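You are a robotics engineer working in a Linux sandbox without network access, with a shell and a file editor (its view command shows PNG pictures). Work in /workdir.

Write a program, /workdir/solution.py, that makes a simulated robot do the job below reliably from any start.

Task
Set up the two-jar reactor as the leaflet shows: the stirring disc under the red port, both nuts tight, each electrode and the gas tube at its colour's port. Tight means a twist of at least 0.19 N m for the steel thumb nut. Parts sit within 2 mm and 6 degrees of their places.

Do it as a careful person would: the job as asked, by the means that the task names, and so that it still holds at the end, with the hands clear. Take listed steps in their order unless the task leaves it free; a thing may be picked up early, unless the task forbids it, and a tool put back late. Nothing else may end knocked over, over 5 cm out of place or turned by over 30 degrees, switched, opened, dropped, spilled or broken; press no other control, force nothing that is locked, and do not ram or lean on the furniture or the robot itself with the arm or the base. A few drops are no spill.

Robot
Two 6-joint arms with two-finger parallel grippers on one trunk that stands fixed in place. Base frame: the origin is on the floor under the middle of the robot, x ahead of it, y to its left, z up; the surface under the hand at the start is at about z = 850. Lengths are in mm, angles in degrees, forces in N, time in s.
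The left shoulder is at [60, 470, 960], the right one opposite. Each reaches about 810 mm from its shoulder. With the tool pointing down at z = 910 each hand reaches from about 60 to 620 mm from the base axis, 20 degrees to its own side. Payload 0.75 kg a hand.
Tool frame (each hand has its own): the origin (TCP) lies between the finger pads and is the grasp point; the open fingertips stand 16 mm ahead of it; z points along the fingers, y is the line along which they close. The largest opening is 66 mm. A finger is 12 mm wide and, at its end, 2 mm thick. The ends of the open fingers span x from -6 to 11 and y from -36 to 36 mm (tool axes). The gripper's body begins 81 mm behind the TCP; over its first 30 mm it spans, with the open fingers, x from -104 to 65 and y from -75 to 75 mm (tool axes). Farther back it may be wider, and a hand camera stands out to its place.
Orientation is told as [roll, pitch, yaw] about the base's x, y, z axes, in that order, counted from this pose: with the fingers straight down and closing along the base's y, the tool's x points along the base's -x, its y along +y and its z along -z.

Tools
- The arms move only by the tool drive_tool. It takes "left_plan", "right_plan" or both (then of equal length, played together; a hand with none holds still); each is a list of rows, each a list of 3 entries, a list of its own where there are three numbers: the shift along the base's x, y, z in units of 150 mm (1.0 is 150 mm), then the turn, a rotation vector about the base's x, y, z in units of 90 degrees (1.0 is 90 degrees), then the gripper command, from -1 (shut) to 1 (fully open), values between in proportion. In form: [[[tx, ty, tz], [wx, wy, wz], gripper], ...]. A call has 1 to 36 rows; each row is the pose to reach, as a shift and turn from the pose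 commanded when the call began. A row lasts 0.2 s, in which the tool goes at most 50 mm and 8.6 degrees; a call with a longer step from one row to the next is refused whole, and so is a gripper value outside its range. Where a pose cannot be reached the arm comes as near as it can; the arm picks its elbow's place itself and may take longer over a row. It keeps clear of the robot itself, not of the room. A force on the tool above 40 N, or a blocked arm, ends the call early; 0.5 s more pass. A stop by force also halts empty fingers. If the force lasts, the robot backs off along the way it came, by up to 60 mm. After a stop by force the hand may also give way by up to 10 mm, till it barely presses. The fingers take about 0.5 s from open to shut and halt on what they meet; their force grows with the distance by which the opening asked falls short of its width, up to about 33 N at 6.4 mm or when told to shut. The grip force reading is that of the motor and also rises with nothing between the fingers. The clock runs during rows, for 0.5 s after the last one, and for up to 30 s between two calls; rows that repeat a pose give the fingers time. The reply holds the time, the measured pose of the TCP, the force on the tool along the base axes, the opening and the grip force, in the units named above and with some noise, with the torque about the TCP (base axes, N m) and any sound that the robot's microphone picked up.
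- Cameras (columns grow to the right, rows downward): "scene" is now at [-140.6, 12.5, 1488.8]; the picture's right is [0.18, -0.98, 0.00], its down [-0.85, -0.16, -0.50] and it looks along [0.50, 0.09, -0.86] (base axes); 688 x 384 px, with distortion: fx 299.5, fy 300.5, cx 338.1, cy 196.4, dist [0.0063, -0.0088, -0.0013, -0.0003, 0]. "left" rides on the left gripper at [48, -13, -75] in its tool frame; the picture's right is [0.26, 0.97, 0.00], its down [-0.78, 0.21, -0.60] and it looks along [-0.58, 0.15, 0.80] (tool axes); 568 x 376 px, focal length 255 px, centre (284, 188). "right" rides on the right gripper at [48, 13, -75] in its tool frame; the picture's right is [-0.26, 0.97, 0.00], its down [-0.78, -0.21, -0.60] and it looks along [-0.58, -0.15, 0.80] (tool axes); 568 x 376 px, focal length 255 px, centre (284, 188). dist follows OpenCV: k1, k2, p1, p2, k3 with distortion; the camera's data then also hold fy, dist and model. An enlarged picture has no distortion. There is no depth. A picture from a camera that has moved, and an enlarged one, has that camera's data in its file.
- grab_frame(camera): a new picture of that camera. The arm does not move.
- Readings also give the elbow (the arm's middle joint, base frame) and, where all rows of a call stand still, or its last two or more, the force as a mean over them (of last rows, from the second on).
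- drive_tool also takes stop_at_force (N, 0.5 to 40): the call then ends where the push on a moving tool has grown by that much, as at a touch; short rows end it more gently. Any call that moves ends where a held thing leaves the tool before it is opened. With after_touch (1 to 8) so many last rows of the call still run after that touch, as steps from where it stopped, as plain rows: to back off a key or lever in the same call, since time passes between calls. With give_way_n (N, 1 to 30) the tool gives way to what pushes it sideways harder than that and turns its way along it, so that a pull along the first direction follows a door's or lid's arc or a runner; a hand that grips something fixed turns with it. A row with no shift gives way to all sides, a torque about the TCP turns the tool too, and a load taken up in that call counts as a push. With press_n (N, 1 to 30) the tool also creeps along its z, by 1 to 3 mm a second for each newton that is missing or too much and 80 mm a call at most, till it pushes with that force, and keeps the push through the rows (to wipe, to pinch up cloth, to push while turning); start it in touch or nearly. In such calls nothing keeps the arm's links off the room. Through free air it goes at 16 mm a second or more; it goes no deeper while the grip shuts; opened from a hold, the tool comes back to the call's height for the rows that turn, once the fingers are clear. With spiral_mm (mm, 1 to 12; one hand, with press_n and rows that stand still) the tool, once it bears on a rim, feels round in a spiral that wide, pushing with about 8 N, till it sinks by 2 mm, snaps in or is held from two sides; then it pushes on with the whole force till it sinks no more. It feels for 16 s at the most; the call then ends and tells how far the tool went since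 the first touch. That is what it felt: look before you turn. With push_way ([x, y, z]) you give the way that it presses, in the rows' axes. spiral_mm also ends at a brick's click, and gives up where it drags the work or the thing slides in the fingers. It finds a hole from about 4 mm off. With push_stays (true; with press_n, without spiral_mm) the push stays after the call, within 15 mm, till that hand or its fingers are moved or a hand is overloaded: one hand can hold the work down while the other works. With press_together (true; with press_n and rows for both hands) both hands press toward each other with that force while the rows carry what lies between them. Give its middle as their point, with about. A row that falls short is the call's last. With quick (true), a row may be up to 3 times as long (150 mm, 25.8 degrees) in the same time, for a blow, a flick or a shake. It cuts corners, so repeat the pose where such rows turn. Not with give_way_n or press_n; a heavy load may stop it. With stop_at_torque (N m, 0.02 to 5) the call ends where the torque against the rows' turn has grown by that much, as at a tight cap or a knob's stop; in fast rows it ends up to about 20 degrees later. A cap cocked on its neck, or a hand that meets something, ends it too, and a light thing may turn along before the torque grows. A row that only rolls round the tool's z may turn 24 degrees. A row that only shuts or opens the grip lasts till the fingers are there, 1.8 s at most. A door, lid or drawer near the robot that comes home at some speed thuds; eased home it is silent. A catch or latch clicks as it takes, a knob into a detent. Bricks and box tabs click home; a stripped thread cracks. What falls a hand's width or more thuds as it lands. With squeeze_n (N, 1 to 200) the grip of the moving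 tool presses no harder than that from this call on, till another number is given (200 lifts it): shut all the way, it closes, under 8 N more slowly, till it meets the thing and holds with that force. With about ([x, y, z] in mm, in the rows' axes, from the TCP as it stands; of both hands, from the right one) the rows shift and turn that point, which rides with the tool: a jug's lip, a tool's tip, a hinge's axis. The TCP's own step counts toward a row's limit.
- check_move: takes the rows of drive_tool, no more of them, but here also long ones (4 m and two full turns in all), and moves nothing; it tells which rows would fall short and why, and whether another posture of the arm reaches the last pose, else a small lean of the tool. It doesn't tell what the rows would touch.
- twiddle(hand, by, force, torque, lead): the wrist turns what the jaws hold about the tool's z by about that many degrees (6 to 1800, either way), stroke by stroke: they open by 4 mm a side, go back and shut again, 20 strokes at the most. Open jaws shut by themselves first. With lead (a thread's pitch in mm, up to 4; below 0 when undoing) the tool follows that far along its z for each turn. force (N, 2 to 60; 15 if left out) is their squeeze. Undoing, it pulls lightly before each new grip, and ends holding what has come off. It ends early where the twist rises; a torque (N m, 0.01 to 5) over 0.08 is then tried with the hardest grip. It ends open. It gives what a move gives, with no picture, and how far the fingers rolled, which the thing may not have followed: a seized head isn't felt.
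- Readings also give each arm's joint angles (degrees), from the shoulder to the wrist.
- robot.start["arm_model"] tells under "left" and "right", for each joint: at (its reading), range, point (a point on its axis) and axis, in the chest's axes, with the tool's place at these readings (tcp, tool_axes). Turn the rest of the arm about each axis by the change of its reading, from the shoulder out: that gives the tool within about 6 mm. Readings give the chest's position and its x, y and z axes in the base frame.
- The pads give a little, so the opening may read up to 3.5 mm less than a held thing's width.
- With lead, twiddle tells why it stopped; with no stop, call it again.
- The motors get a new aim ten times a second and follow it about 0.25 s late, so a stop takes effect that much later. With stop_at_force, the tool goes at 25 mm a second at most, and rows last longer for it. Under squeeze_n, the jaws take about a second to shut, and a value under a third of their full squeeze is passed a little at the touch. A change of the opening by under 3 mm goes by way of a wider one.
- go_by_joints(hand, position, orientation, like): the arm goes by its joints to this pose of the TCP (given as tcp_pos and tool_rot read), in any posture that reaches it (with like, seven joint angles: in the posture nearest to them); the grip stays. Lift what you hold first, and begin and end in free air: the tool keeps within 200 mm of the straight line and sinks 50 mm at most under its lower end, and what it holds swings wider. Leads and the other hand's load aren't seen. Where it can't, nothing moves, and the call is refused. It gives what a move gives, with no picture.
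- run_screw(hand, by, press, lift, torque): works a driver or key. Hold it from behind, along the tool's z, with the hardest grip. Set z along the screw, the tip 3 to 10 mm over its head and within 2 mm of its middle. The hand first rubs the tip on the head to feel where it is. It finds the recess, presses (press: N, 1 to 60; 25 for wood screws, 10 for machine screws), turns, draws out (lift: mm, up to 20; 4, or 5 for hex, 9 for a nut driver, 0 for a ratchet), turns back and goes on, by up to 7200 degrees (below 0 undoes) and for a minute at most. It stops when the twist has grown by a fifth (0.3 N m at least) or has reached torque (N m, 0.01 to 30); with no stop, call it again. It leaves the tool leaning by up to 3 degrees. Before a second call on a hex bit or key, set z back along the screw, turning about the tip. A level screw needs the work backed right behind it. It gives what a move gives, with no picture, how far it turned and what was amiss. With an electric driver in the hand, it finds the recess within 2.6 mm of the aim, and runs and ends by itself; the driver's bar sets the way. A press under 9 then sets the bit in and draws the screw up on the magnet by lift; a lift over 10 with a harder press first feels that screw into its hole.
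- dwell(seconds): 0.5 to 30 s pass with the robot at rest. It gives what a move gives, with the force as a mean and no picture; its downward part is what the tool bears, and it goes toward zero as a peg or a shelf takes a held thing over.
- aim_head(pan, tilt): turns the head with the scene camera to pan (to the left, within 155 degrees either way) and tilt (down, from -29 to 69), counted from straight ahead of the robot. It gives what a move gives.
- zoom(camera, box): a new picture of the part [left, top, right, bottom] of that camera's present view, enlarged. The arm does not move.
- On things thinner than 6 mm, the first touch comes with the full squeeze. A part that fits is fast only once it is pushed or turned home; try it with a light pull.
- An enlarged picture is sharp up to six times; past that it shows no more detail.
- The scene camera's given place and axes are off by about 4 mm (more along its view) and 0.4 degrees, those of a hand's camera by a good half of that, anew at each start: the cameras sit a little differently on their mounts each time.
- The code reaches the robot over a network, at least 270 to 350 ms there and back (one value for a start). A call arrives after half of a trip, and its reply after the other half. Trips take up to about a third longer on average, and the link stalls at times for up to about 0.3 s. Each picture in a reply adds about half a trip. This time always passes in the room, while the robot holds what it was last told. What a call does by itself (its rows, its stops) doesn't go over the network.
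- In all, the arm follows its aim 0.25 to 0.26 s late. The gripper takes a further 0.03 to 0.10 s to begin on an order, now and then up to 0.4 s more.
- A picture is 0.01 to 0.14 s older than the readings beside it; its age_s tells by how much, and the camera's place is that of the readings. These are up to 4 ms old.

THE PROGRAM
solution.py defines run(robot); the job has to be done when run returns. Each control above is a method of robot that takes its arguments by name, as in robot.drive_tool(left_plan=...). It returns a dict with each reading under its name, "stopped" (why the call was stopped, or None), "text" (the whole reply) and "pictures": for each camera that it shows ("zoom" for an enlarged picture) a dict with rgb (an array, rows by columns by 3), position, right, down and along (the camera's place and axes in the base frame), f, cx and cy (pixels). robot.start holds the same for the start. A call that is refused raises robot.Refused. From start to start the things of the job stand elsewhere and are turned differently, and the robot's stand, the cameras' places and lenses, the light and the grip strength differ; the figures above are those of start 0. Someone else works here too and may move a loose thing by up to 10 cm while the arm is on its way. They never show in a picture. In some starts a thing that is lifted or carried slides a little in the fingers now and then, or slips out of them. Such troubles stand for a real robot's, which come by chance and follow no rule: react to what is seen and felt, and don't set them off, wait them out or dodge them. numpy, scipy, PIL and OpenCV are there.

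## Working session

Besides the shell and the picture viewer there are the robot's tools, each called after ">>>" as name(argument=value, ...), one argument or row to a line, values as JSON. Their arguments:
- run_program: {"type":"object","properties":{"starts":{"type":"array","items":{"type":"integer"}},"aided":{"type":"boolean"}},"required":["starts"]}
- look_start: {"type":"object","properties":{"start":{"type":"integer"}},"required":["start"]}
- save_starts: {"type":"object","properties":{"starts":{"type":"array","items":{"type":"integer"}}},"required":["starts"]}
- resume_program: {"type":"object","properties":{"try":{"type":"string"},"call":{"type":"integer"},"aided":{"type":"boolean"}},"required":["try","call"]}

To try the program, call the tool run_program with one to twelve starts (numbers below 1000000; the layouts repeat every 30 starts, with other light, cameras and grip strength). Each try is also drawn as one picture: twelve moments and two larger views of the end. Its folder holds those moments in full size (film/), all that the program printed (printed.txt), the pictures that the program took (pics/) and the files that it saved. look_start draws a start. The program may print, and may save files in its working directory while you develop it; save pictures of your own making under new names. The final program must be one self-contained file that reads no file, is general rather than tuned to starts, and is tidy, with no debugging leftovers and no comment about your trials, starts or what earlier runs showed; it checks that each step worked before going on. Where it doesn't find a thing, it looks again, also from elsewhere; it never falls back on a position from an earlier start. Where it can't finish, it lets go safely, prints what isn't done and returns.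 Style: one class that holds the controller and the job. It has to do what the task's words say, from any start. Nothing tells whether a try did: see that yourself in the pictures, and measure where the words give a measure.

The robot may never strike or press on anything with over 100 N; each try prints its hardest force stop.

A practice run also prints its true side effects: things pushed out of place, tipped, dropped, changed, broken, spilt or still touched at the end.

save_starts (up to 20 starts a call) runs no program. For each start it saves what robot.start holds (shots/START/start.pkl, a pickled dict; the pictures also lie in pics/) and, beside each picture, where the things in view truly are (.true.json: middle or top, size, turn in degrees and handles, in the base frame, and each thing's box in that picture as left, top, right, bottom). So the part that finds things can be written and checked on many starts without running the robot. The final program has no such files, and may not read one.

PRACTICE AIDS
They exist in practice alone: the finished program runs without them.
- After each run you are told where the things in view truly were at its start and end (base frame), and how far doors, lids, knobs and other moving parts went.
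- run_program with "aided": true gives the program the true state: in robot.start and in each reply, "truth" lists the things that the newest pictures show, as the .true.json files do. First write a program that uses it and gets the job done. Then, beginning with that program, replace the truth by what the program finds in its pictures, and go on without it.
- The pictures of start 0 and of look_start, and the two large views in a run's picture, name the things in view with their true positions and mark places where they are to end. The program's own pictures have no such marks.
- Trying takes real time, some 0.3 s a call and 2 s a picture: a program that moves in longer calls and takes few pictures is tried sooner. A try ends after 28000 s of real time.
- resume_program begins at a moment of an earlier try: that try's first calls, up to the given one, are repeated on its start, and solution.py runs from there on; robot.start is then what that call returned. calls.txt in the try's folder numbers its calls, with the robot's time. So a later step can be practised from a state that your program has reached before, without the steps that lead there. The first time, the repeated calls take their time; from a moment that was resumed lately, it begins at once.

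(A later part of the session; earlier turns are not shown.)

```bash
cd /workdir; cat src/e_handling.py
```

```text
    # ------------------------------------------------------------ planning

    def plan(self, thing, step, terrain=None):
        """The easiest way to take a thing and to lower it into the seat of a step."""
        g = GRIPS[thing.name]
        turns = compass(2 if thing.name in LONG_PARTS else 24)
        opening = min(g.width + 10, WIDEST)
        terrain = terrain or self.terrain(without=thing)
        seat = self.stand.pose @ step.seat
        low = shift(z=step.depth + 5 if thing.name == 'disc' else 0)
        lift, hover = shift(z=rise(thing)), shift(z=step.depth + HOVER)
        best = Record(cost=np.inf)
        for tilt in sorted(np.arange(-g.lean, g.lean + 1, 5), key=abs):
            hold = grasp(thing.name, tilt * DEG)
            picks, places = thing.pose @ turns @ hold, seat @ turns @ hold
            points = np.r_[hand_points(opening)[0], carry(inv(hold), skin(thing.solids, 8))]
            for arm in self.arms:
                if (tilt / 15) ** 2 > best.cost:
                    return best
                taking = (self.posture_cost(arm, picks, opening, terrain)
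                          + self.strain(arm, lift @ picks) / 2)
                if taking.min() > best.cost - 1e-6:
                    continue
                giving = (self.posture_cost(arm, low @ places, opening - 4, terrain)
                          + self.strain(arm, hover @ places))
                costs = (taking[:, None] + giving + self.unrest * self.dice.random(len(turns))
                         + (tilt / 15) ** 2 + 4 * max(tilt - step.tilt, 0))
                if thing.name == 'lid':
                    costs[0, 1] = costs[1, 0] = np.inf
                i, j = np.unravel_index(costs.argmin(), costs.shape)
                if costs[i, j] < best.cost:
                    room = min(self.climbing_room(arm, tool, 330, points, terrain)
                               for tool in (lift @ picks[i], hover @ places[j]))
                    cost = costs[i, j] + (np.interp(room, [0, 9], [40, 0]) if room > 0 else np.inf)
                    if cost < best.cost:
                        best = Record(arm=arm, thing=thing, cost=cost, hold=hold, turn=turns[i],
                                      tilt=tilt, seat=step.seat @ turns[j], depth=step.depth,
                                      opening=opening)
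        return best

    def scene_at(self, step):
        """The things as they will stand when a step comes."""
        before = self.todo[:[s is step for s in self.todo].index(True)]
        gone = {s.name for s in before} - {step.name}
        return ([self.stand, *self.placed] + [b for b in self.loose if b.name not in gone]
                + [part(s.name, self.stand.pose @ s.seat) for s in before])

    def detour(self, thing, step):
        """The easiest way to a place from which the thing is easily taken for its step."""
        now, later = self.terrain(thing), self.terrain(thing, self.scene_at(step))
        if thing.name == 'lid':
            spots = [place('lid', inv(self.stand.pose) @ shift(LID_CLEAR_X, thing.pose[Y, 3]), 0)]
        elif thing.name in ELECTRODES:
            spots = [place(thing.name, LID_SEAT @ shift(*PORTS['blue'], LID_TOP - 72), 72)]
        elif thing.name in SLOTS and thing.name != 'bushing':
            spots = []
        else:
            poses = [shift(*spot) for spot in SPARE_SPOTS]
            spots = [place(thing.name, inv(self.stand.pose) @ pose, 0) for pose in poses
                     if clearance(now, carry(shift(z=1) @ pose, skin(thing.solids, 8))).min() > 8]
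        best = Record(cost=np.inf)
        for spot in spots:
            onward = self.plan(part(thing.name, self.stand.pose @ spot.seat), step, later)
            if onward.cost < min(best.cost, 2 * AWKWARD):
                way = self.plan(thing, spot, now)
                way.cost += onward.cost
                best = way if way.cost < best.cost else best
        return best

    # ------------------------------------------------------------ picking

    def examine(self, arm, thing, like):
        """Looks at a thing from close by and corrects its pose."""
        arm.opening = WIDEST
        long = thing.name in LONG_PARTS
        for distance, doubt in ((70, 3), (120, 6)):
            self.travel(arm, self.vantage(arm, top_of(thing), distance + 40 * long, like))
            self.look(arm)
            if self.recognise(arm, thing, doubt + 3 * long).good:
                return
        self.forget(thing)
        raise Trouble('the %s is not where it was' % thing.name)

    def take(self, way):
        """Grips a thing and lifts it free."""
        arm, thing, g = way.arm, way.thing, GRIPS[way.thing.name]
        self.trace('plan', thing.name, arm.name, way.tilt, way.cost, thing.pose, way.seat)
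        on_thing = way.turn @ way.hold
        self.examine(arm, thing, thing.pose @ on_thing)
        over = overhang(thing, thing.pose @ on_thing) + 5
        arm.opening = way.opening
        self.travel(arm, shift(z=over + 8) @ thing.pose @ on_thing)
        seen = self.recognise(arm, thing, 1.5)
        if seen.count > 25 and seen.score < .6 * LOOKS[thing.name].match:
            raise Trouble('the %s has gone from under the hand' % thing.name)
        goal = thing.pose @ on_thing
        self.settle(arm, shift(z=over) @ goal, 1.5, 4)
        self.glide(arm, shift(z=3) @ goal, 8)
        self.settle(arm, goal, 1.2, 1., 6)
        self.grip(arm, 0)
        self.trace('grip', gap(self.tool(arm), goal), arm.width)
        if not fits(thing.name, arm.width):
            self.grip(arm, way.opening)
            self.glide(arm, shift(z=over + 10) @ goal)
            raise Trouble('the fingers missed the ' + thing.name)
        held = inv(self.tool(arm)) @ thing.pose @ way.turn
        held[Y, 3] -= point(held, z=g.floor + g.depth)[Y]
        arm.held = part(thing.name, held)
        arm.source = thing.pose @ way.turn, rise(thing) - 10 if stands_in_hole(thing) else 0
        self.loose = [b for b in self.loose if b is not thing]
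        self.glide(arm, shift(z=rise(thing)) @ self.tool(arm), 8)
        if not fits(thing.name, arm.width):
            raise Trouble('the %s slipped out of the fingers' % thing.name)
        self.checkpoint()

    def pull_out(self):
        """Draws the lid away from the rack, with the shut fingertips hooked in its ports in turn."""
        for lid in [b for b in self.loose if b.name == 'lid' and b.pose[Z, 3] < 10] * 5:
            ports = carry(lid.pose, np.array([[*at, LID_TOP] for at in PORTS.values()]))
            ports = [min(end, key=lambda port: port[X]) for end in (ports[:2], ports[2:])]
            other, port = sorted(ports, key=lambda port: port[X])
            pull = shift(max(LID_CLEAR_X - 16 - port[X], -45))
            if pull[X, 3] > -8:
                return
            yaws, tilts = np.meshgrid(np.arange(-30, 31, 10) * DEG, np.arange(25, 46, 5) * DEG)
            tools = (shift(*port) @ spin(Z, yaws.ravel()) @ spin(Y, -tilts.ravel()) @ DOWN
                     @ shift(1 - FINGER_EDGE, 0, -FINGER_TIP))
            terrain = self.terrain(without=lid)
            costs = [self.posture_cost(arm, tools, 0, terrain) + (abs(yaws) + tilts).ravel() * 5
                     + self.posture_cost(arm, pull @ tools, 0, terrain) for arm in self.arms]
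            k, i = np.unravel_index(np.argmin(costs), np.shape(costs))
            arm, tool = self.arms[k], tools[i]
            self.trace('pull', arm.name, tool, costs[k][i], pull)
            if costs[k][i] == np.inf:
                return
            before = lid.pose
            self.examine(arm, lid, tool)
            tool = shift(*point(lid.pose @ inv(before), *port) - port) @ tool
            arm.opening = 0
            self.travel(arm, shift(z=12) @ tool)
            self.settle(arm, shift(z=2) @ tool, 1, 2, 3)
            self.send(arm, [arm.read] * 5, press_n=4, push_way=self.downward(arm))
            tool = self.tool(arm)
            path = stepped(straight(arm.read, self.reading_for(arm, pull @ tool)), 4)
            self.send(arm, path, 1, press_n=4, push_way=self.downward(arm))
            drawn = gap(self.tool(arm), tool)[:3]
            self.glide(arm, shift(z=20) @ self.tool(arm), 8)
            swing = np.cross(port - other, drawn)[Z] / norm(port - other) ** 2
            lid.pose = motion([0, 0, 0, 0, 0, swing], other) @ lid.pose
            self.examine(arm, lid, tool)

    # ------------------------------------------------------------ placing

    def measure_held(self, arm):
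        """Corrects the pose of the held part in the hand, where it may have slid."""
        tool = self.tool(arm)
        thing, = moved([arm.held], tool)
        view = self.picture(arm, extent(thing), 5)
        pivot = point(tool, PAD_MIDDLE, 0, 10)
        tries = []
        for doubt in (1.5, 5):
            cov = turned_spread(spread((doubt, .4, doubt), (1, 2 * doubt, .7)), tool)
            tries.append(search([view], [thing], pivot, cov, self.things()))
        found = tries[int(tries[1].score > 1.15 * tries[0].score)]
        thing.pose = motion(found.step, pivot) @ thing.pose
        self.trace('held', view, [thing], *tries)
        if found.score < .25:
            raise Trouble('the %s is not seen in the hand' % thing.name)
        arm.held.pose = inv(tool) @ thing.pose

    def peek(self, arm, over, marks):
        """A tool pose near over, and turned like it, from which the marks show past the part."""
        offsets = np.r_[grid((-90, 91), (-90, 91), 15), grid((-90, 91), (-90, 91), 15, 25)]
        view = view_of(self.robot.start['pictures'][arm.name], over @ arm.mount)
        spots = (marks - offsets[:, None]).reshape(-1, 3)
        covers = [body('fingers', finger_covers(arm.width), over), *moved([arm.held], over)]
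        shown = in_frame(view, project(view, spots), 15) & ~hidden(covers, view.pose[:3, 3], spots)
        tools = shift(*offsets.T) @ over
        room = clearance(self.terrain(), carry(tools, extent(arm.held)), 8).min(1)
        costs = (self.posture_cost(arm, tools, arm.width, self.terrain()) + 100 * (room < 9)
                 + norm(offsets, axis=1) / 6 - 40 * shown.reshape(len(offsets), -1).mean(1))
        return tools[costs.argmin()] if np.isfinite(costs.min()) else over

    def find_seat(self, arm, seat, marks):
        """The seat as this hand sees it, and a close view of it; follows the stand if it slid."""
        hosts = [self.stand] + [b for b in self.placed if b.name in ('lid', 'bushing')]
        others = self.things(*hosts) + (moved([arm.held], self.tool(arm)) if arm.held else [])
        centre = marks.mean(0)
        wide, close = self.look(arm), self.picture(arm, marks, 22)
        found = search([wide, close], hosts, centre, spread((2.5, 2.5, .4), (.15, .15, 1)), others)
        self.trace('host', close, moved(hosts, motion(found.step, centre)), found)
        if found.count < 30 or found.score < .4:
            return seat, close
        slide = motion(found.step * [1, 1, 0, 0, 0, 1], centre)
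        if norm(found.step[:2]) + 100 * abs(found.step[5]) > 1.5:
            for thing in [self.stand, *self.placed]:
                thing.pose = slide @ thing.pose
        return shift(z=found.step[Z]) @ slide @ seat, close

    def line_up(self, arm, seat, depth):
        """Brings the held part over its seat; gives the seat as this hand sees it."""
        marks = carry(shift(z=depth) @ seat, mouth_marks(arm.held.name))
        hover = shift(z=depth + HOVER)
        self.travel(arm, self.peek(arm, hover @ seat @ inv(arm.held.pose), marks), 30)
        self.measure_held(arm)
        seat = self.find_seat(arm, seat, marks)[0]
        self.travel(arm, hover @ seat @ inv(arm.held.pose), 20)
        return seat

    def downward(self, arm):
        """The true way down, in the axes of the readings."""
        lower = self.reading_for(arm, shift(z=-5) @ self.tool(arm))
        return unit(lower[:3, 3] - arm.read[:3, 3]).tolist()

    def miss(self, arm, seat):
        """How far the held part is from its seat."""
        return gap(self.tool(arm) @ arm.held.pose, seat)

    def sink(self, arm, seat, drop):
        """Lowers the held part by drop and steers it toward the axis of its seat."""
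        step = self.miss(arm, seat) * [-.8, -.8, 0, 0, 0, -.8] - [0, 0, drop, 0, 0, 0]
        tool = self.tool(arm)
        return self.glide(arm, motion(step, (tool @ arm.held.pose)[:3, 3]) @ tool, 4, eager=0)

    def insert(self, arm, seat, mouths):
        """Lowers the held part into its seat, slowly at the heights where it enters an opening.

        Where it bears on a rim, it is lifted, measured anew and set down a little to one side.
        """
        self.settle(arm, shift(z=mouths[0] + 9) @ seat @ inv(arm.held.pose), 1.2, 3, 3)
        heading = np.arctan2(*self.tool(arm)[1::-1, X])
        for peck in PECKS:
            aim = shift(*point(spin(Z, heading), *peck)) @ seat
            height, slack = self.miss(arm, seat)[Z], 0.
            for _ in range(40):
                mouth = max([m for m in mouths if m - 2.5 < height], default=-9)
                drop = np.clip(min(height - mouth - 6, height + 1), 2.2, 12)
                if self.sink(arm, aim, drop):
                    raise Trouble('the %s was stopped on its way in' % arm.held.name)
                before, height = height, self.miss(arm, seat)[Z]
                slack = slack + drop - (before - height) if before - height < .5 * drop else 0
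                self.trace('down', self.miss(arm, aim), slack, arm.force)
                at_rim = min(abs(height - np.array(mouths))) < 2.5
                if height < -1.5 or slack > (4 if height < 1.5 else 6 if height < 3 or at_rim else 13):
                    break
            self.drive(arm, [np.array([0, 0, max(slack - 1, 0), 0, 0, 0])])
            if height < 3:
                return
            self.settle(arm, shift(z=height + 8) @ aim @ inv(arm.held.pose), 3, 2.5, 3)
            self.trace('stall', height)
            self.measure_held(arm)
        raise Trouble('the %s does not go in' % arm.held.name)

    def drop_in(self, arm, seat, depth):
        """Lowers the disc into the jar as far as the fingers fit."""
        fingers = carry(inv(arm.held.pose), hand_points(GRIPS['disc'].width + 1.5)[0])
        dip = fingers[norm(fingers[:, :2], axis=1) > JAR_BORE - 1, Z].min() - 1
        goal = shift(z=depth - dip) @ seat @ inv(arm.held.pose)
        self.settle(arm, shift(z=dip) @ goal, 1, 3, 3)
        self.glide(arm, shift(z=4) @ goal, 6)
        self.settle(arm, goal, .6, 1.5, 6)
        self.trace('over', self.miss(arm, seat), arm.force, dip)
        self.release(arm, 1.5, dip + 12)

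    def release(self, arm, play=8, clear=12):
        """Opens the fingers and lifts them off the part."""
        thing, = moved([arm.held], self.tool(arm))
        self.grip(arm, GRIPS[thing.name].width + play)
        arm.held = None
        self.glide(arm, shift(z=overhang(thing, self.tool(arm)) + clear) @ self.tool(arm), 8)

    def set_down(self, arm, seat, depth):
        """Puts the held part into a seat of that depth, or on the ground; gives it as it is left."""
        name = arm.held.name
        seat = self.line_up(arm, seat, depth)
        if name == 'disc' and depth:
            self.drop_in(arm, seat, depth)
        elif depth:
            self.insert(arm, seat, [depth, SECOND_MOUTH.get(name, depth)])
            self.release(arm)
        else:
            self.glide(arm, shift(z=3) @ seat @ inv(arm.held.pose), 5)
            self.settle(arm, shift(z=-.8) @ seat @ inv(arm.held.pose), 2, 1.2, 3)
            self.release(arm)
        self.loose.append(part(name, seat))
        return self.loose[-1]

    def shift_to(self, way):
        self.take(way)
        return self.set_down(way.arm, self.stand.pose @ way.seat, way.depth)

    def sighting(self, arm, thing, like):
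        """Looks at a part that should sit in the reactor; gives the fit if it shows about there."""
        arm.opening = WIDEST
        cov = (spread((6, 6, .6), 1) if thing.name == 'disc' else
               spread((.5, .5, 2.5), (2, 2, .5)))
        for distance in np.array([70, 120]) + 40 * (thing.name in LONG_PARTS):
            self.travel(arm, self.vantage(arm, top_of(thing), distance, like))
            seat, view = self.find_seat(arm, thing.pose, extent(thing))
            found = search([view], [part(thing.name, seat)], point(seat), cov, self.things(thing))
            found.pose = motion(found.step, point(seat)) @ seat
            self.trace('sits_' + thing.name, view, [part(thing.name, found.pose)], found)
            if convincing(view, thing.name, found):
                return found
        return None

    # ------------------------------------------------------------ the nuts

    def nut_grip(self, arm, seat):
        """The most upright tool pose on a nut that the arm reaches."""
        outward = np.arctan2(*(seat[:2, 3] - arm.base[:2, 3])[::-1])
        for tilt in np.arange(0, 30) * DEG:
            tool = (shift(*point(seat, z=9.5)) @ spin(Z, outward) @ spin(Y, -tilt) @ DOWN
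                    @ shift(z=3.5 - FINGER_TIP))
            if self.joints_for(arm, shift(z=12) @ tool)[2] > JOINT_RANGE[0, 2] + DEG:
                break
        return tool

    def reset_aim(self, arm):
        """Commands the present pose outright, so that the commanded pose is known exactly."""
        pose = arm.read
        turn = Rotation.from_matrix(pose[:3, :3] @ DOWN[:3, :3].T).as_euler('xyz', degrees=True)
        with suppress(self.robot.Refused):
            self.note(self.robot.go_by_joints(
                hand=arm.name, position=list(pose[:3, 3] + arm.shoulder), orientation=list(turn),
                like=self.reply[arm.name + '_joint angles']))
            arm.aim = pose

    def roll(self, arm, angle, pace, **options):
        """Turns the last joint alone to an angle, by pace a row; tells how far, and any stop."""
        start, aim = inverse(arm.read)[5], arm.aim
        turns = np.linspace(0, angle - start, 2 + int(abs(angle - start) / pace))
        stopped = self.drive(arm, [np.r_[0, 0, 0, turn * aim[:3, Z]] for turn in turns], **options)
        turned = inverse(arm.read)[5] - start
        if stopped:
            back = stepped(straight(arm.aim, aim @ spin(Z, turned)), 30)
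            self.drive(arm, [gap(pose, arm.aim) for pose in back])
        return turned, stopped or ''

    def close_on_nut(self, arm, tool, angle, opening):
        """Rolls the open hand to an angle a little above a tool pose, sinks to it and grips."""
        rest = self.joints_for(arm, tool)[5]
        self.glide(arm, shift(z=7) @ tool @ spin(Z, inverse(arm.read)[5] - rest), 8)
        self.roll(arm, angle, 23 * DEG)
        goal = tool @ spin(Z, angle - rest)
        self.trace('back', gap(self.tool(arm), goal), arm.twist)
        self.settle(arm, goal, 1., 1.5, 4)
        self.grip(arm, opening)
        self.trace('gripped', gap(self.tool(arm), goal), arm.width, arm.force)
        if arm.width < GRIPS['nut'].width - 3:
            raise Trouble('the fingers missed the nut on its stud')

    def tighten(self, arm):
        """Turns the gripped nut by small steps till it is tight; gives the twist that it bore."""
        step = np.r_[0, 0, 0, 2.5 * DEG * arm.aim[:3, Z]]
        borne = last = 0
        for count in range(24):
            stopped = self.drive(arm, [step] * 3)
            borne, last = max(borne, min(last, arm.twist)), arm.twist
            self.trace('tight', inverse(arm.read)[5] / DEG, arm.twist, stopped)
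            if stopped or borne > 1.3 * TIGHT or (count > 9 and borne < .1):
                break
        self.drive(arm, [-step])
        return borne

    def screw_on(self, nut):
        """Runs a nut that sits on its stud down to the lid, stroke by stroke, and tightens it."""
        arm = min(self.arms, key=lambda arm: norm(arm.base[:2, 3] - nut.pose[:2, 3]))
        seen = self.sighting(arm, nut, self.nut_grip(arm, nut.pose))
        if not seen:
            raise Trouble('the nut is not seen on its stud')
        seat = shift(*seen.pose[:2, 3], POST_TOP + LID_TOP)
        height = np.clip(seen.pose[Z, 3] - seat[Z, 3], 0, NUT_DROP)
        tool = self.nut_grip(arm, seat)
        swing = min(1.6 * np.arcsin(6 / max(lean(tool @ DOWN), 6)), 140 * DEG)
        wide, soft = GRIPS['nut'].width + 18, GRIPS['nut'].width - 4.5
        arm.opening = wide
        self.travel(arm, shift(z=height + 20) @ tool)
        self.reset_aim(arm)
        self.trace('screw', arm.name, lean(tool @ DOWN), height)
        self.checkpoint()
        borne = 0
        for _ in range(int((height + 3) / PITCH * np.pi / swing) + 2):
            self.close_on_nut(arm, shift(z=height) @ tool, -swing, soft)
            turned, stopped = self.roll(arm, swing, 18 * DEG, stop_at_torque=.15)
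            height = max(height - PITCH * turned / (2 * np.pi), 0)
            nut.pose = shift(*nut.pose[:2, 3], seat[Z, 3] + height)
            self.trace('turned', turned / DEG, height, gap(self.tool(arm), tool)[:3], arm.twist, arm.force, stopped[-90:-50])
            self.grip(arm, wide)
            if 'torque' in stopped:
                self.close_on_nut(arm, shift(z=height) @ tool, -30 * DEG, 0)
                borne = self.tighten(arm)
                self.grip(arm, wide)
                if borne > TIGHT:
                    break
        self.glide(arm, shift(z=25) @ self.tool(arm), 8)
        if borne < TIGHT:
            raise Trouble('the nut does not get tight')
        nut.pose = shift(*nut.pose[:2, 3], seat[Z, 3])
        seen = self.sighting(arm, nut, tool)
        if not seen or seen.step[Z] > 2:
            raise Trouble('the nut is not seen down on the lid')

    # ------------------------------------------------------------ the job

    def make_room(self):
        """Moves the small parts that the growing reactor would shut in."""
        for thing in [b for b in self.loose if b.name in ('nut', 'bushing')]:
            steps = [s for s in self.todo if s.name == thing.name]
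            cost = min(self.plan(thing, step, self.terrain(thing, self.scene_at(step))).cost
                       for step in steps)
            if cost > AWKWARD:
                way = self.detour(thing, steps[-1])
                if way.cost + 10 < cost:
                    self.shift_to(way)

    def accept(self, arm, thing, seat):
        """Checks by a picture that a part sits in its seat, and counts it to the reactor."""
        seen = self.sighting(arm, thing, self.tool(arm))
        if not seen:
            self.forget(thing)
            raise Trouble('the %s is not seen in its place' % thing.name)
        thing.pose = seen.pose
        off = abs(seen.step)
        if thing.name != 'disc' and (off[:3].max() > 2.5 or norm(off[3:5]) > 5 * DEG):
            raise Trouble('the %s does not sit right' % thing.name)
        self.loose = [b for b in self.loose if b is not thing]
        self.placed.append(part(thing.name, self.stand.pose @ seat))

    def put_in(self, step):
        """Fetches a part, by way of a better place if it lies awkwardly, and seats it."""
        seat = self.stand.pose @ step.seat
        if self.missing(step.name) and self.unrest:
            arm = min(self.arms, key=lambda arm: norm(arm.base[:2, 3] - seat[:2, 3]))
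            with suppress(Trouble):
                self.loose.append(part(step.name, seat))
                wish = self.wish
                return self.accept(arm, self.loose[-1], step.seat)
            self.wish = wish
        self.look_for([step.name])
        self.pull_out()
        things = [b for b in self.loose if b.name == step.name]
        things = [b for b in things if norm(b.pose[:3, 3] - seat[:3, 3]) < 20] or things
        if not things:
            raise Trouble('no %s is found' % step.name)
        way = min((self.plan(thing, step) for thing in things), key=lambda way: way.cost)
        if way.cost > AWKWARD:
            other = min((self.detour(thing, step) for thing in things), key=lambda way: way.cost)
            if other.cost + 10 < way.cost:
                way = self.plan(self.shift_to(other), step)
        if way.cost == np.inf:
            raise Trouble('there is no way to take the ' + step.name)
        self.accept(way.arm, self.shift_to(way), way.seat)

    def let_go(self):
        """Empties the hands: what they hold goes back to where it was taken from."""
        for arm in self.arms:
            if arm.held:
                self.grip(arm, 0)
                if fits(arm.held.name, arm.width):
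                    with suppress(Trouble, self.robot.Refused):
                        self.set_down(arm, *arm.source)
            if arm.held:
                if fits(arm.held.name, arm.width):
                    with suppress(Trouble, self.robot.Refused):
                        self.lay_down(arm)
                self.forget(*moved([arm.held], self.tool(arm)))
                self.release(arm)

    def lay_down(self, arm):
        """Lowers the held part to the freest of the spare spots, however it lies in the hand."""
        thing, = moved([arm.held], self.tool(arm))
        foot = np.r_[middle(thing)[:2], extent(thing)[:, Z].min()]
        tools = shift(*(np.c_[SPARE_SPOTS, np.ones(len(SPARE_SPOTS))] - foot).T) @ self.tool(arm)
        room = clearance(self.terrain(), carry(tools, extent(arm.held))).min(1)
        costs = self.posture_cost(arm, tools, arm.width, self.terrain()) - 5 * room
        self.travel(arm, tools[costs.argmin()], 20)

    def persist(self, action, *arguments):
        """Does something, and after a mishap again, each time a little differently."""
        for attempt in range(ATTEMPTS):
            self.unrest = 5 * attempt
            try:
                return action(*arguments)
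            except (Trouble, self.robot.Refused) as trouble:
                print('Mishap: %s.' % trouble)
                self.trace('trouble', trouble)
                self.let_go()
        raise Trouble('%d attempts have failed' % ATTEMPTS)

    def survey(self):
        """Finds the board, calibrates the arms and finds the parts."""
        self.find_stand()
        for arm in self.arms:
            self.persist(self.calibrate, arm)
        self.persist(self.look_for, LOOKS, False)
        self.unknown = []

    def work(self):
        """Does the steps of the leaflet in their order."""
        doing = 'finding the parts'
        try:
            self.survey()
            with suppress(Trouble):
                self.persist(self.pull_out)
                self.persist(self.make_room)
            while self.todo:
                doing = 'placing the ' + self.todo[0].name
                self.persist(self.put_in, self.todo[0])
                self.step_done()
                if self.todo.pop(0).name == 'nut':
                    doing = 'tightening the nut'
                    self.persist(self.screw_on, self.placed[-1])
            print('The reactor is set up.')
        except (Trouble, self.robot.Refused) as trouble:
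            print('Stopped while %s: %s.' % (doing, trouble))
            print('Not done:', ', '.join(step.name for step in self.todo))
        for arm in self.arms:
            with suppress(Trouble, self.robot.Refused):
                self.park(arm)

    def trace(self, *items):
        pass

    def checkpoint(self):
        pass

    def step_done(self):
        pass


def run(robot):
    Reactor(robot).work()
```

```bash
cd /workdir; cat dev/wrap.py dev/sim.py dev/mk.py dev/ov.py dev/rv.py solution.py; ls runs | tail -20; df -h . | tail -1
```

```text
import sys,pickle,time,os
sys.path.insert(0,'/workdir/dev')
from job import *
import job,lay
np.set_printoptions(precision=1,suppress=True,linewidth=250,floatmode='fixed')
NAMES={'cell jar':'jar','stirring disc':'disc','sealing collar':'collar','cell lid':'lid','steel thumb nut':'nut','bushing':'bushing','working electrode':'red','reference electrode':'green','counter electrode':'yellow','gas tube':'blue','salt bridge':'bridge'}
class Proxy:
    def __init__(s,robot): s.r=robot;s.start=robot.start;s.Refused=robot.Refused;s.n=0;s.truth={};s.f=open('calls.log','w');s.t=0;s.pics=0;s.keep(robot.start)
    def keep(s,r):
        s.now=r.get('truth') or []
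        if isinstance(s.now,dict): s.now=s.now.get('things',[])
        for t in s.now: s.truth[(t['name'],tuple(np.round(np.array(t['centre'])/1)))]=t
    def __getattr__(s,k):
        def call(**kw):
            s.n+=1;r=getattr(s.r,k)(**kw);s.keep(r);s.t=r.get('time_s',s.t);s.pics+=bool(r.get('pictures'))
            print(s.n,s.t,k,{a:(len(b) if 'plan' in a else b) for a,b in kw.items()},r['stopped'],'|',' / '.join(l for l in r['text'].split('\n') if not l.startswith(('left_','right_','chest','head','time_s')))[:600],file=s.f,flush=True)
            return r
        return call
def fmt(x):
    if isinstance(x,np.ndarray):
        if x.shape==(6,): x=x*[1,1,1,57.3,57.3,57.3]
        if x.shape==(4,4): x=np.r_[x[:3,3],Rotation.from_matrix(x[:3,:3]).as_euler('xyz',degrees=True)]
        return '['+' '.join('%.1f'%v for v in x.ravel())+']'
    if isinstance(x,Record) and hasattr(x,'score'): return 'sc %.2f n %d %s'%(x.score,x.count,fmt(x.step))
    if isinstance(x,float): return '%.2f'%x
    return str(x)
def overlay(view,bodies,others=()):
    img=view.rgb.copy()
    for u in project(view,contour(view,bodies,others)[0]): cv2.circle(img,(int(u[0]*16),int(u[1]*16)),12,(255,0,255),-1,cv2.LINE_AA,4)
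    return img
class Enough(Exception): pass
class Dev(Reactor):
    def __init__(s,robot,state=None):
        s.log=open('log.txt','w');os.makedirs('ov',exist_ok=True);s.views=[]
        if state is None: super().__init__(Proxy(robot))
        else:
            s.robot=Proxy(robot);d=pickle.load(open(state,'rb'));s.robot.n=d.pop('n');s.robot.start=d.pop('start');s.__dict__.update(d);s.ground=piled(np.full(CELLS,TABLE,np.float32),[s.board,s.shades[1],*[body('base',[tube(105,-110,-50),tube(70,-50,60)],arm.base) for arm in s.arms]])
    def go(s,most=5):
        s.most=most
        try: s.work()
        except Enough: print('cut off at',s.todo[0].name if s.todo else 'end')
        print('%ds %d pics cpu %d'%(s.robot.t,s.robot.pics,time.process_time()))
    def let_go(s):
        s.most-=1
        if s.most<0 or s.robot.t>2600: raise Enough()
        super().let_go()
    def checkpoint(s):
        d={k:v for k,v in s.__dict__.items() if k not in('robot','log','views','ground')};d['mapped']=(None,None);d['n']=s.robot.n;d['start']=s.robot.start
        pickle.dump(d,open('ck%d.pkl'%s.robot.n,'wb'));s.trace('checkpoint')
    def trace(s,tag,*items):
        items=list(items)
        if items and hasattr(items[0],'rgb'):
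            v,b=items[:2];items=items[2:];cv2.imwrite('ov/%03d_%s.jpg'%(s.robot.n,tag),overlay(v,b)[...,::-1],[1,90])
            s.views.append(dict(n=s.robot.n,tag=tag,pose=v.pose,focal=v.focal,centre=v.centre,covers=v.covers,bodies=[(x.name,x.pose) for x in b]));pickle.dump(s.views,open('views.pkl','wb'))
        print(s.robot.n,'%.0fs'%s.robot.t,tag,*map(fmt,items),file=s.log,flush=True)
        if tag=='trouble': s.truth_now(*NAMES.values(),'jar stand')
    def look(s,arm):
        v=super().look(arm);s.trace('look',v,s.landmarks(),arm.name[0],v.found);return v
    def true_parts(s,origin):
        out=[]
        for t in s.robot.truth.values():
            if t['name'] in NAMES:
                n=NAMES[t['name']];c=np.array(t['centre'])-origin;h=skin(SHAPES[n],8)[:,2].max()
                T=shift(c[0],c[1],t['foot_top_z'][0]-856 if not t['tilt'] else c[2]-h/2)@spin(Z,(t['yaw']+90)*DEG if n in LONG_PARTS else 0)
                if not any(b.name==n and norm(b.pose[:2,3]-T[:2,3])<6 for b in out): out.append(part(n,T))
        return out
    def step_done(s):
        if not hasattr(s,'org'): return
        s.truth_now(s.todo[0].name,'jar stand');s.checkpoint()
    def survey(s):
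        super().survey()
        if not s.robot.truth: return
        s.org=np.r_[lay.stand(list(s.robot.truth.values())),856];T=s.true_parts(s.org);out=[];s.truths=list(s.robot.truth.values())
        for b in s.loose:
            t=min([x for x in T if x.name==b.name] or [b],key=lambda x:norm(middle(x)-middle(b)));e=norm(middle(t)[:2]-middle(b)[:2])
            if e>2.5 or t is b or 2<lean(b.pose): out.append('%s(%d,%d):%.0fmm,%.0fdeg'%(b.name,*b.pose[:2,3],e,lean(b.pose)))
        print('survey %ds %d pics cpu %d'%(s.robot.t,s.robot.pics,time.process_time()),'missing',[n for n in LOOKS if s.missing(n)],*out)
        s.checkpoint()
    def truth_now(s,*names):
        if not hasattr(s,'org'): return
        s.trace('truth',[(NAMES.get(t['name'],t['name']),fmt(np.array(t['centre'])-s.org),t['tilt']) for t in s.robot.now if NAMES.get(t['name'],t['name']) in names])
"""A crude kinematic stand-in for the robot with perfect vision: exercises the code paths and the planner."""
from wrap import *
from lay import layout,stand
def perfect(*a,**k): return Record(step=np.zeros(6),cov=spread(.3,.1),score=.9,count=200)
job.search=job.fit=perfect
job.matched=lambda view,thing,others,doubt:Record(**vars(perfect()),pose=thing.pose)
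job.convincing=lambda *a:True
class Refused(Exception): pass
class Rob:
    Refused=Refused
    def __init__(s,i,owner): s.start=pickle.load(open(f'/workdir/shots/{i}/start.pkl','rb'));s.o=owner;s.n=0;s.t=0;s.pics=0
    def reply(s,stopped=None):
        r=dict(s.start);r['stopped']=stopped;s.n+=1
        for a in s.o.arms:
            r[a.name+'_tcp_pos']=a.true[:3,3]+a.shoulder;r[a.name+'_tool_rot']=Rotation.from_matrix(a.true[:3,:3]@DOWN[:3,:3].T).as_euler('xyz',degrees=True);r[a.name+'_grip_width']=a.w
            r[a.name+'_wrist_torque']=-a.true[:3,2]*(.4 if s.o.turns>6 else 0)
        return r
    def drive_tool(s,**k):
        stopped=None
        for a in s.o.arms:
            if a.name+'_plan' in k:
                R=k[a.name+'_plan'];assert 1<=len(R)<=36;prev=a.true;s.t+=.9+.2*len(R)
                for t,w,g in R:
                    T=nudged(a.true,np.r_[np.array(t)*150,np.array(w)*90*DEG]);d=gap(T,prev);prev=T
                    if not(norm(d[:3])<=50 and (norm(d[3:])<=8.6*DEG or (norm(d[3:])<24*DEG and norm(d[:3])<1e-6))): raise Refused('step %s'%fmt(d))
                    q=inverse(T)
                    if (q<JOINT_RANGE[0]-.02).any() or (q>JOINT_RANGE[1]+.02).any(): s.o.note_once('range %s'%np.round(q/DEG))
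                    if s.o.travelling:
                        P=hand_points(a.w)[0]
                        if a.held: P=np.r_[P,carry(a.held.pose,skin(a.held.solids,8))]
                        if clearance(s.o.terrain(),carry(a.base@T,P)).min()<0: s.o.note_once('touch at %s'%fmt(a.base@T))
                if a.held:
                    low=(a.base@T@a.held.pose)[2,3]
                    if s.o.floor is not None and low<s.o.floor: T=shift(z=s.o.floor-low)@T
                a.true=T;a.w=max((g+1)*33,s.o.wmin)
                if 'stop_at_torque' in k:
                    s.o.turns+=abs(Rotation.from_rotvec(np.array(R[1][1])*90*DEG).magnitude())*(len(R)-1)/6.283
                    if s.o.turns>6: stopped='torque'
        return s.reply(stopped)
    def go_by_joints(s,hand,position,orientation,like): return s.reply()
class Sim(Reactor):
    show=()
    def __init__(s,i):
        s.floor=None;s.wmin=0;s.turns=0;s.travelling=False;s.noted=-9;s.i=i
        super().__init__(Rob(i,s));L=layout(i);s.org=np.r_[stand(L),856]
        s.robot.truth={k:t for k,t in enumerate(L)};s.loose=Dev.true_parts(s,s.org)
        for n,y in(('green',-175),('yellow',-235),('blue',-295),('red',-355),('bridge',0)):
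            if not any(b.name==n for b in s.loose): s.loose.append(part(n,shift(37,-265,15) if n=='bridge' else shift(95,y,7 if n=='blue' else 5)))
        for b in s.loose:
            if b.name in PORTS: b.pose[2,3]=7 if b.name=='blue' else 5
            if b.name=='bridge': b.pose[2,3]=15
        for n,at in (('disc',(20,330)),('nut',(95,-105)),('nut',(95,105)),('bushing',(140,-220)),('bushing',(160,-170)),('bushing',(102,0)),('collar',(-28,225)),('jar',(70,180))):
            if s.missing(n) and s.vacant(n,np.array(at)): s.loose.append(part(n,shift(*at,0 if at[0]<127 else -6)))
        for arm in s.arms: arm.base=shift(*arm.shoulder-s.org);arm.true=arm.read=shift(270,30*arm.side,210)@DOWN;arm.parked=True;arm.w=66
        bases=[body('base',[tube(105,-110,-50),tube(70,-50,60)],arm.base) for arm in s.arms]
        s.ground=piled(s.ground,[s.board,s.shades[1],*bases]);s.unknown=[]
        s.spots=free_ground(s.terrain(things=[s.stand]),16,6)+12*UP;s.likely=np.ones(len(s.spots));s.wish=s.likely.copy()
    def survey(s): pass
    def note_once(s,m):
        if s.robot.n>s.noted+3: print('   !',s.robot.n,s.todo[0].name if s.todo else '',m)
        s.noted=s.robot.n
    def travel(s,*a):
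        s.travelling=True;super().travel(*a);s.travelling=False
    def picture(s,arm,*a): s.robot.pics+=1;return s.aimed(arm,view_of(s.robot.start['pictures'][arm.name],None))
    def take(s,way): s.wmin=GRIPS[way.thing.name].width-1;s.floor=None;super().take(way)
    def pull_out(s): s.wmin=0;super().pull_out()
    def screw_on(s,nut): s.wmin=25;s.turns=0;super().screw_on(nut);s.turns=0
    def look(s,arm): return s.picture(arm)
    def insert(s,arm,seat,m): s.floor=seat[2,3];super().insert(arm,seat,m);s.floor=None
    def trace(s,*a):
        if a[0]=='plan': s.plans.append('%s:%s%d/%d'%(a[1],a[2][0],a[3],a[4]))
        if a[0]=='pull': s.plans.append('pull%d'%min(a[3],999))
        if a[0] in s.show: print(s.robot.n,*[fmt(x) for x in a if not hasattr(x,'rgb')])
if __name__=='__main__':
    for i in sys.argv[1:]:
        t=time.process_time();s=Sim(int(i));s.plans=[];print('==',i,s.org[:2]);s.work();print(' '.join(s.plans),'| calls',s.robot.n,'pics',s.robot.pics,'t %d cpu %d'%(s.robot.t,time.process_time()-t),flush=True)
import glob,sys
open('/workdir/dev/job.py','w').write(''.join(open(f).read() for f in sorted(glob.glob('/workdir/src/*.py'))))
import sys,glob,os,cv2
from sheet import sheet
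run=sorted(glob.glob('/workdir/runs/%s*'%sys.argv[1]),key=len)[0];fs=[]
if os.path.exists('/workdir/pics/m.png'): os.remove('/workdir/pics/m.png')
for a in sys.argv[2].split(','): fs+=sorted(glob.glob(run+'/'+a[1:]+'*.png' if a[0]=='/' else run+'/ov/*'+a+'*'))
sheet([cv2.imread(f)[...,::-1] for f in fs],'/workdir/pics/m.png',int(sys.argv[3]) if len(sys.argv)>3 else 3,float(sys.argv[4]) if len(sys.argv)>4 else 1,[os.path.basename(f)[:-4] for f in fs])
from wrap import *
import glob
def views(run):
    d=sorted(glob.glob('/workdir/runs/%s*'%run),key=len)[0];out={};files=sorted(f for f in glob.glob(d+'/pics/*.png') if '/000_' not in f);ns=[int(l.split()[0]) for l in open(d+'/calls.log') if l.split()[2] in('zoom','grab_frame')]
    for v in pickle.load(open(d+'/views.pkl','rb')):
        f=[b for a,b in zip(ns,files) if a==v['n']]
        if f: out[v['n'] if v['n'] not in out else (v['n'],v['tag'])]=Record(rgb=cv2.imread(f[0])[...,::-1].copy(),maps={},**v)
    return out
def tri(obs):
    A=np.zeros((3,3));b=np.zeros(3)
    for v,uv in obs:
        d=unit(v.pose[:3,:3]@np.r_[(np.array(uv)-v.centre)/v.focal,1]);M=np.eye(3)-np.outer(d,d);A+=M;b+=M@v.pose[:3,3]
    return np.linalg.solve(A,b)
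import sys
sys.path.insert(0,'/workdir/dev')
from wrap import *
def run(robot):
    Dev(robot).go()
021_start10
021_start16
021_start19
021_start2
021_start4
022_start2
023_start1
023_start10
023_start13
023_start16
023_start19
023_start2
023_start4
023_start6
024_start0
024_start10
024_start19
024_start2
024_start5
024_start6
/dev/vda        252G  8.4G   73G  11% /
```

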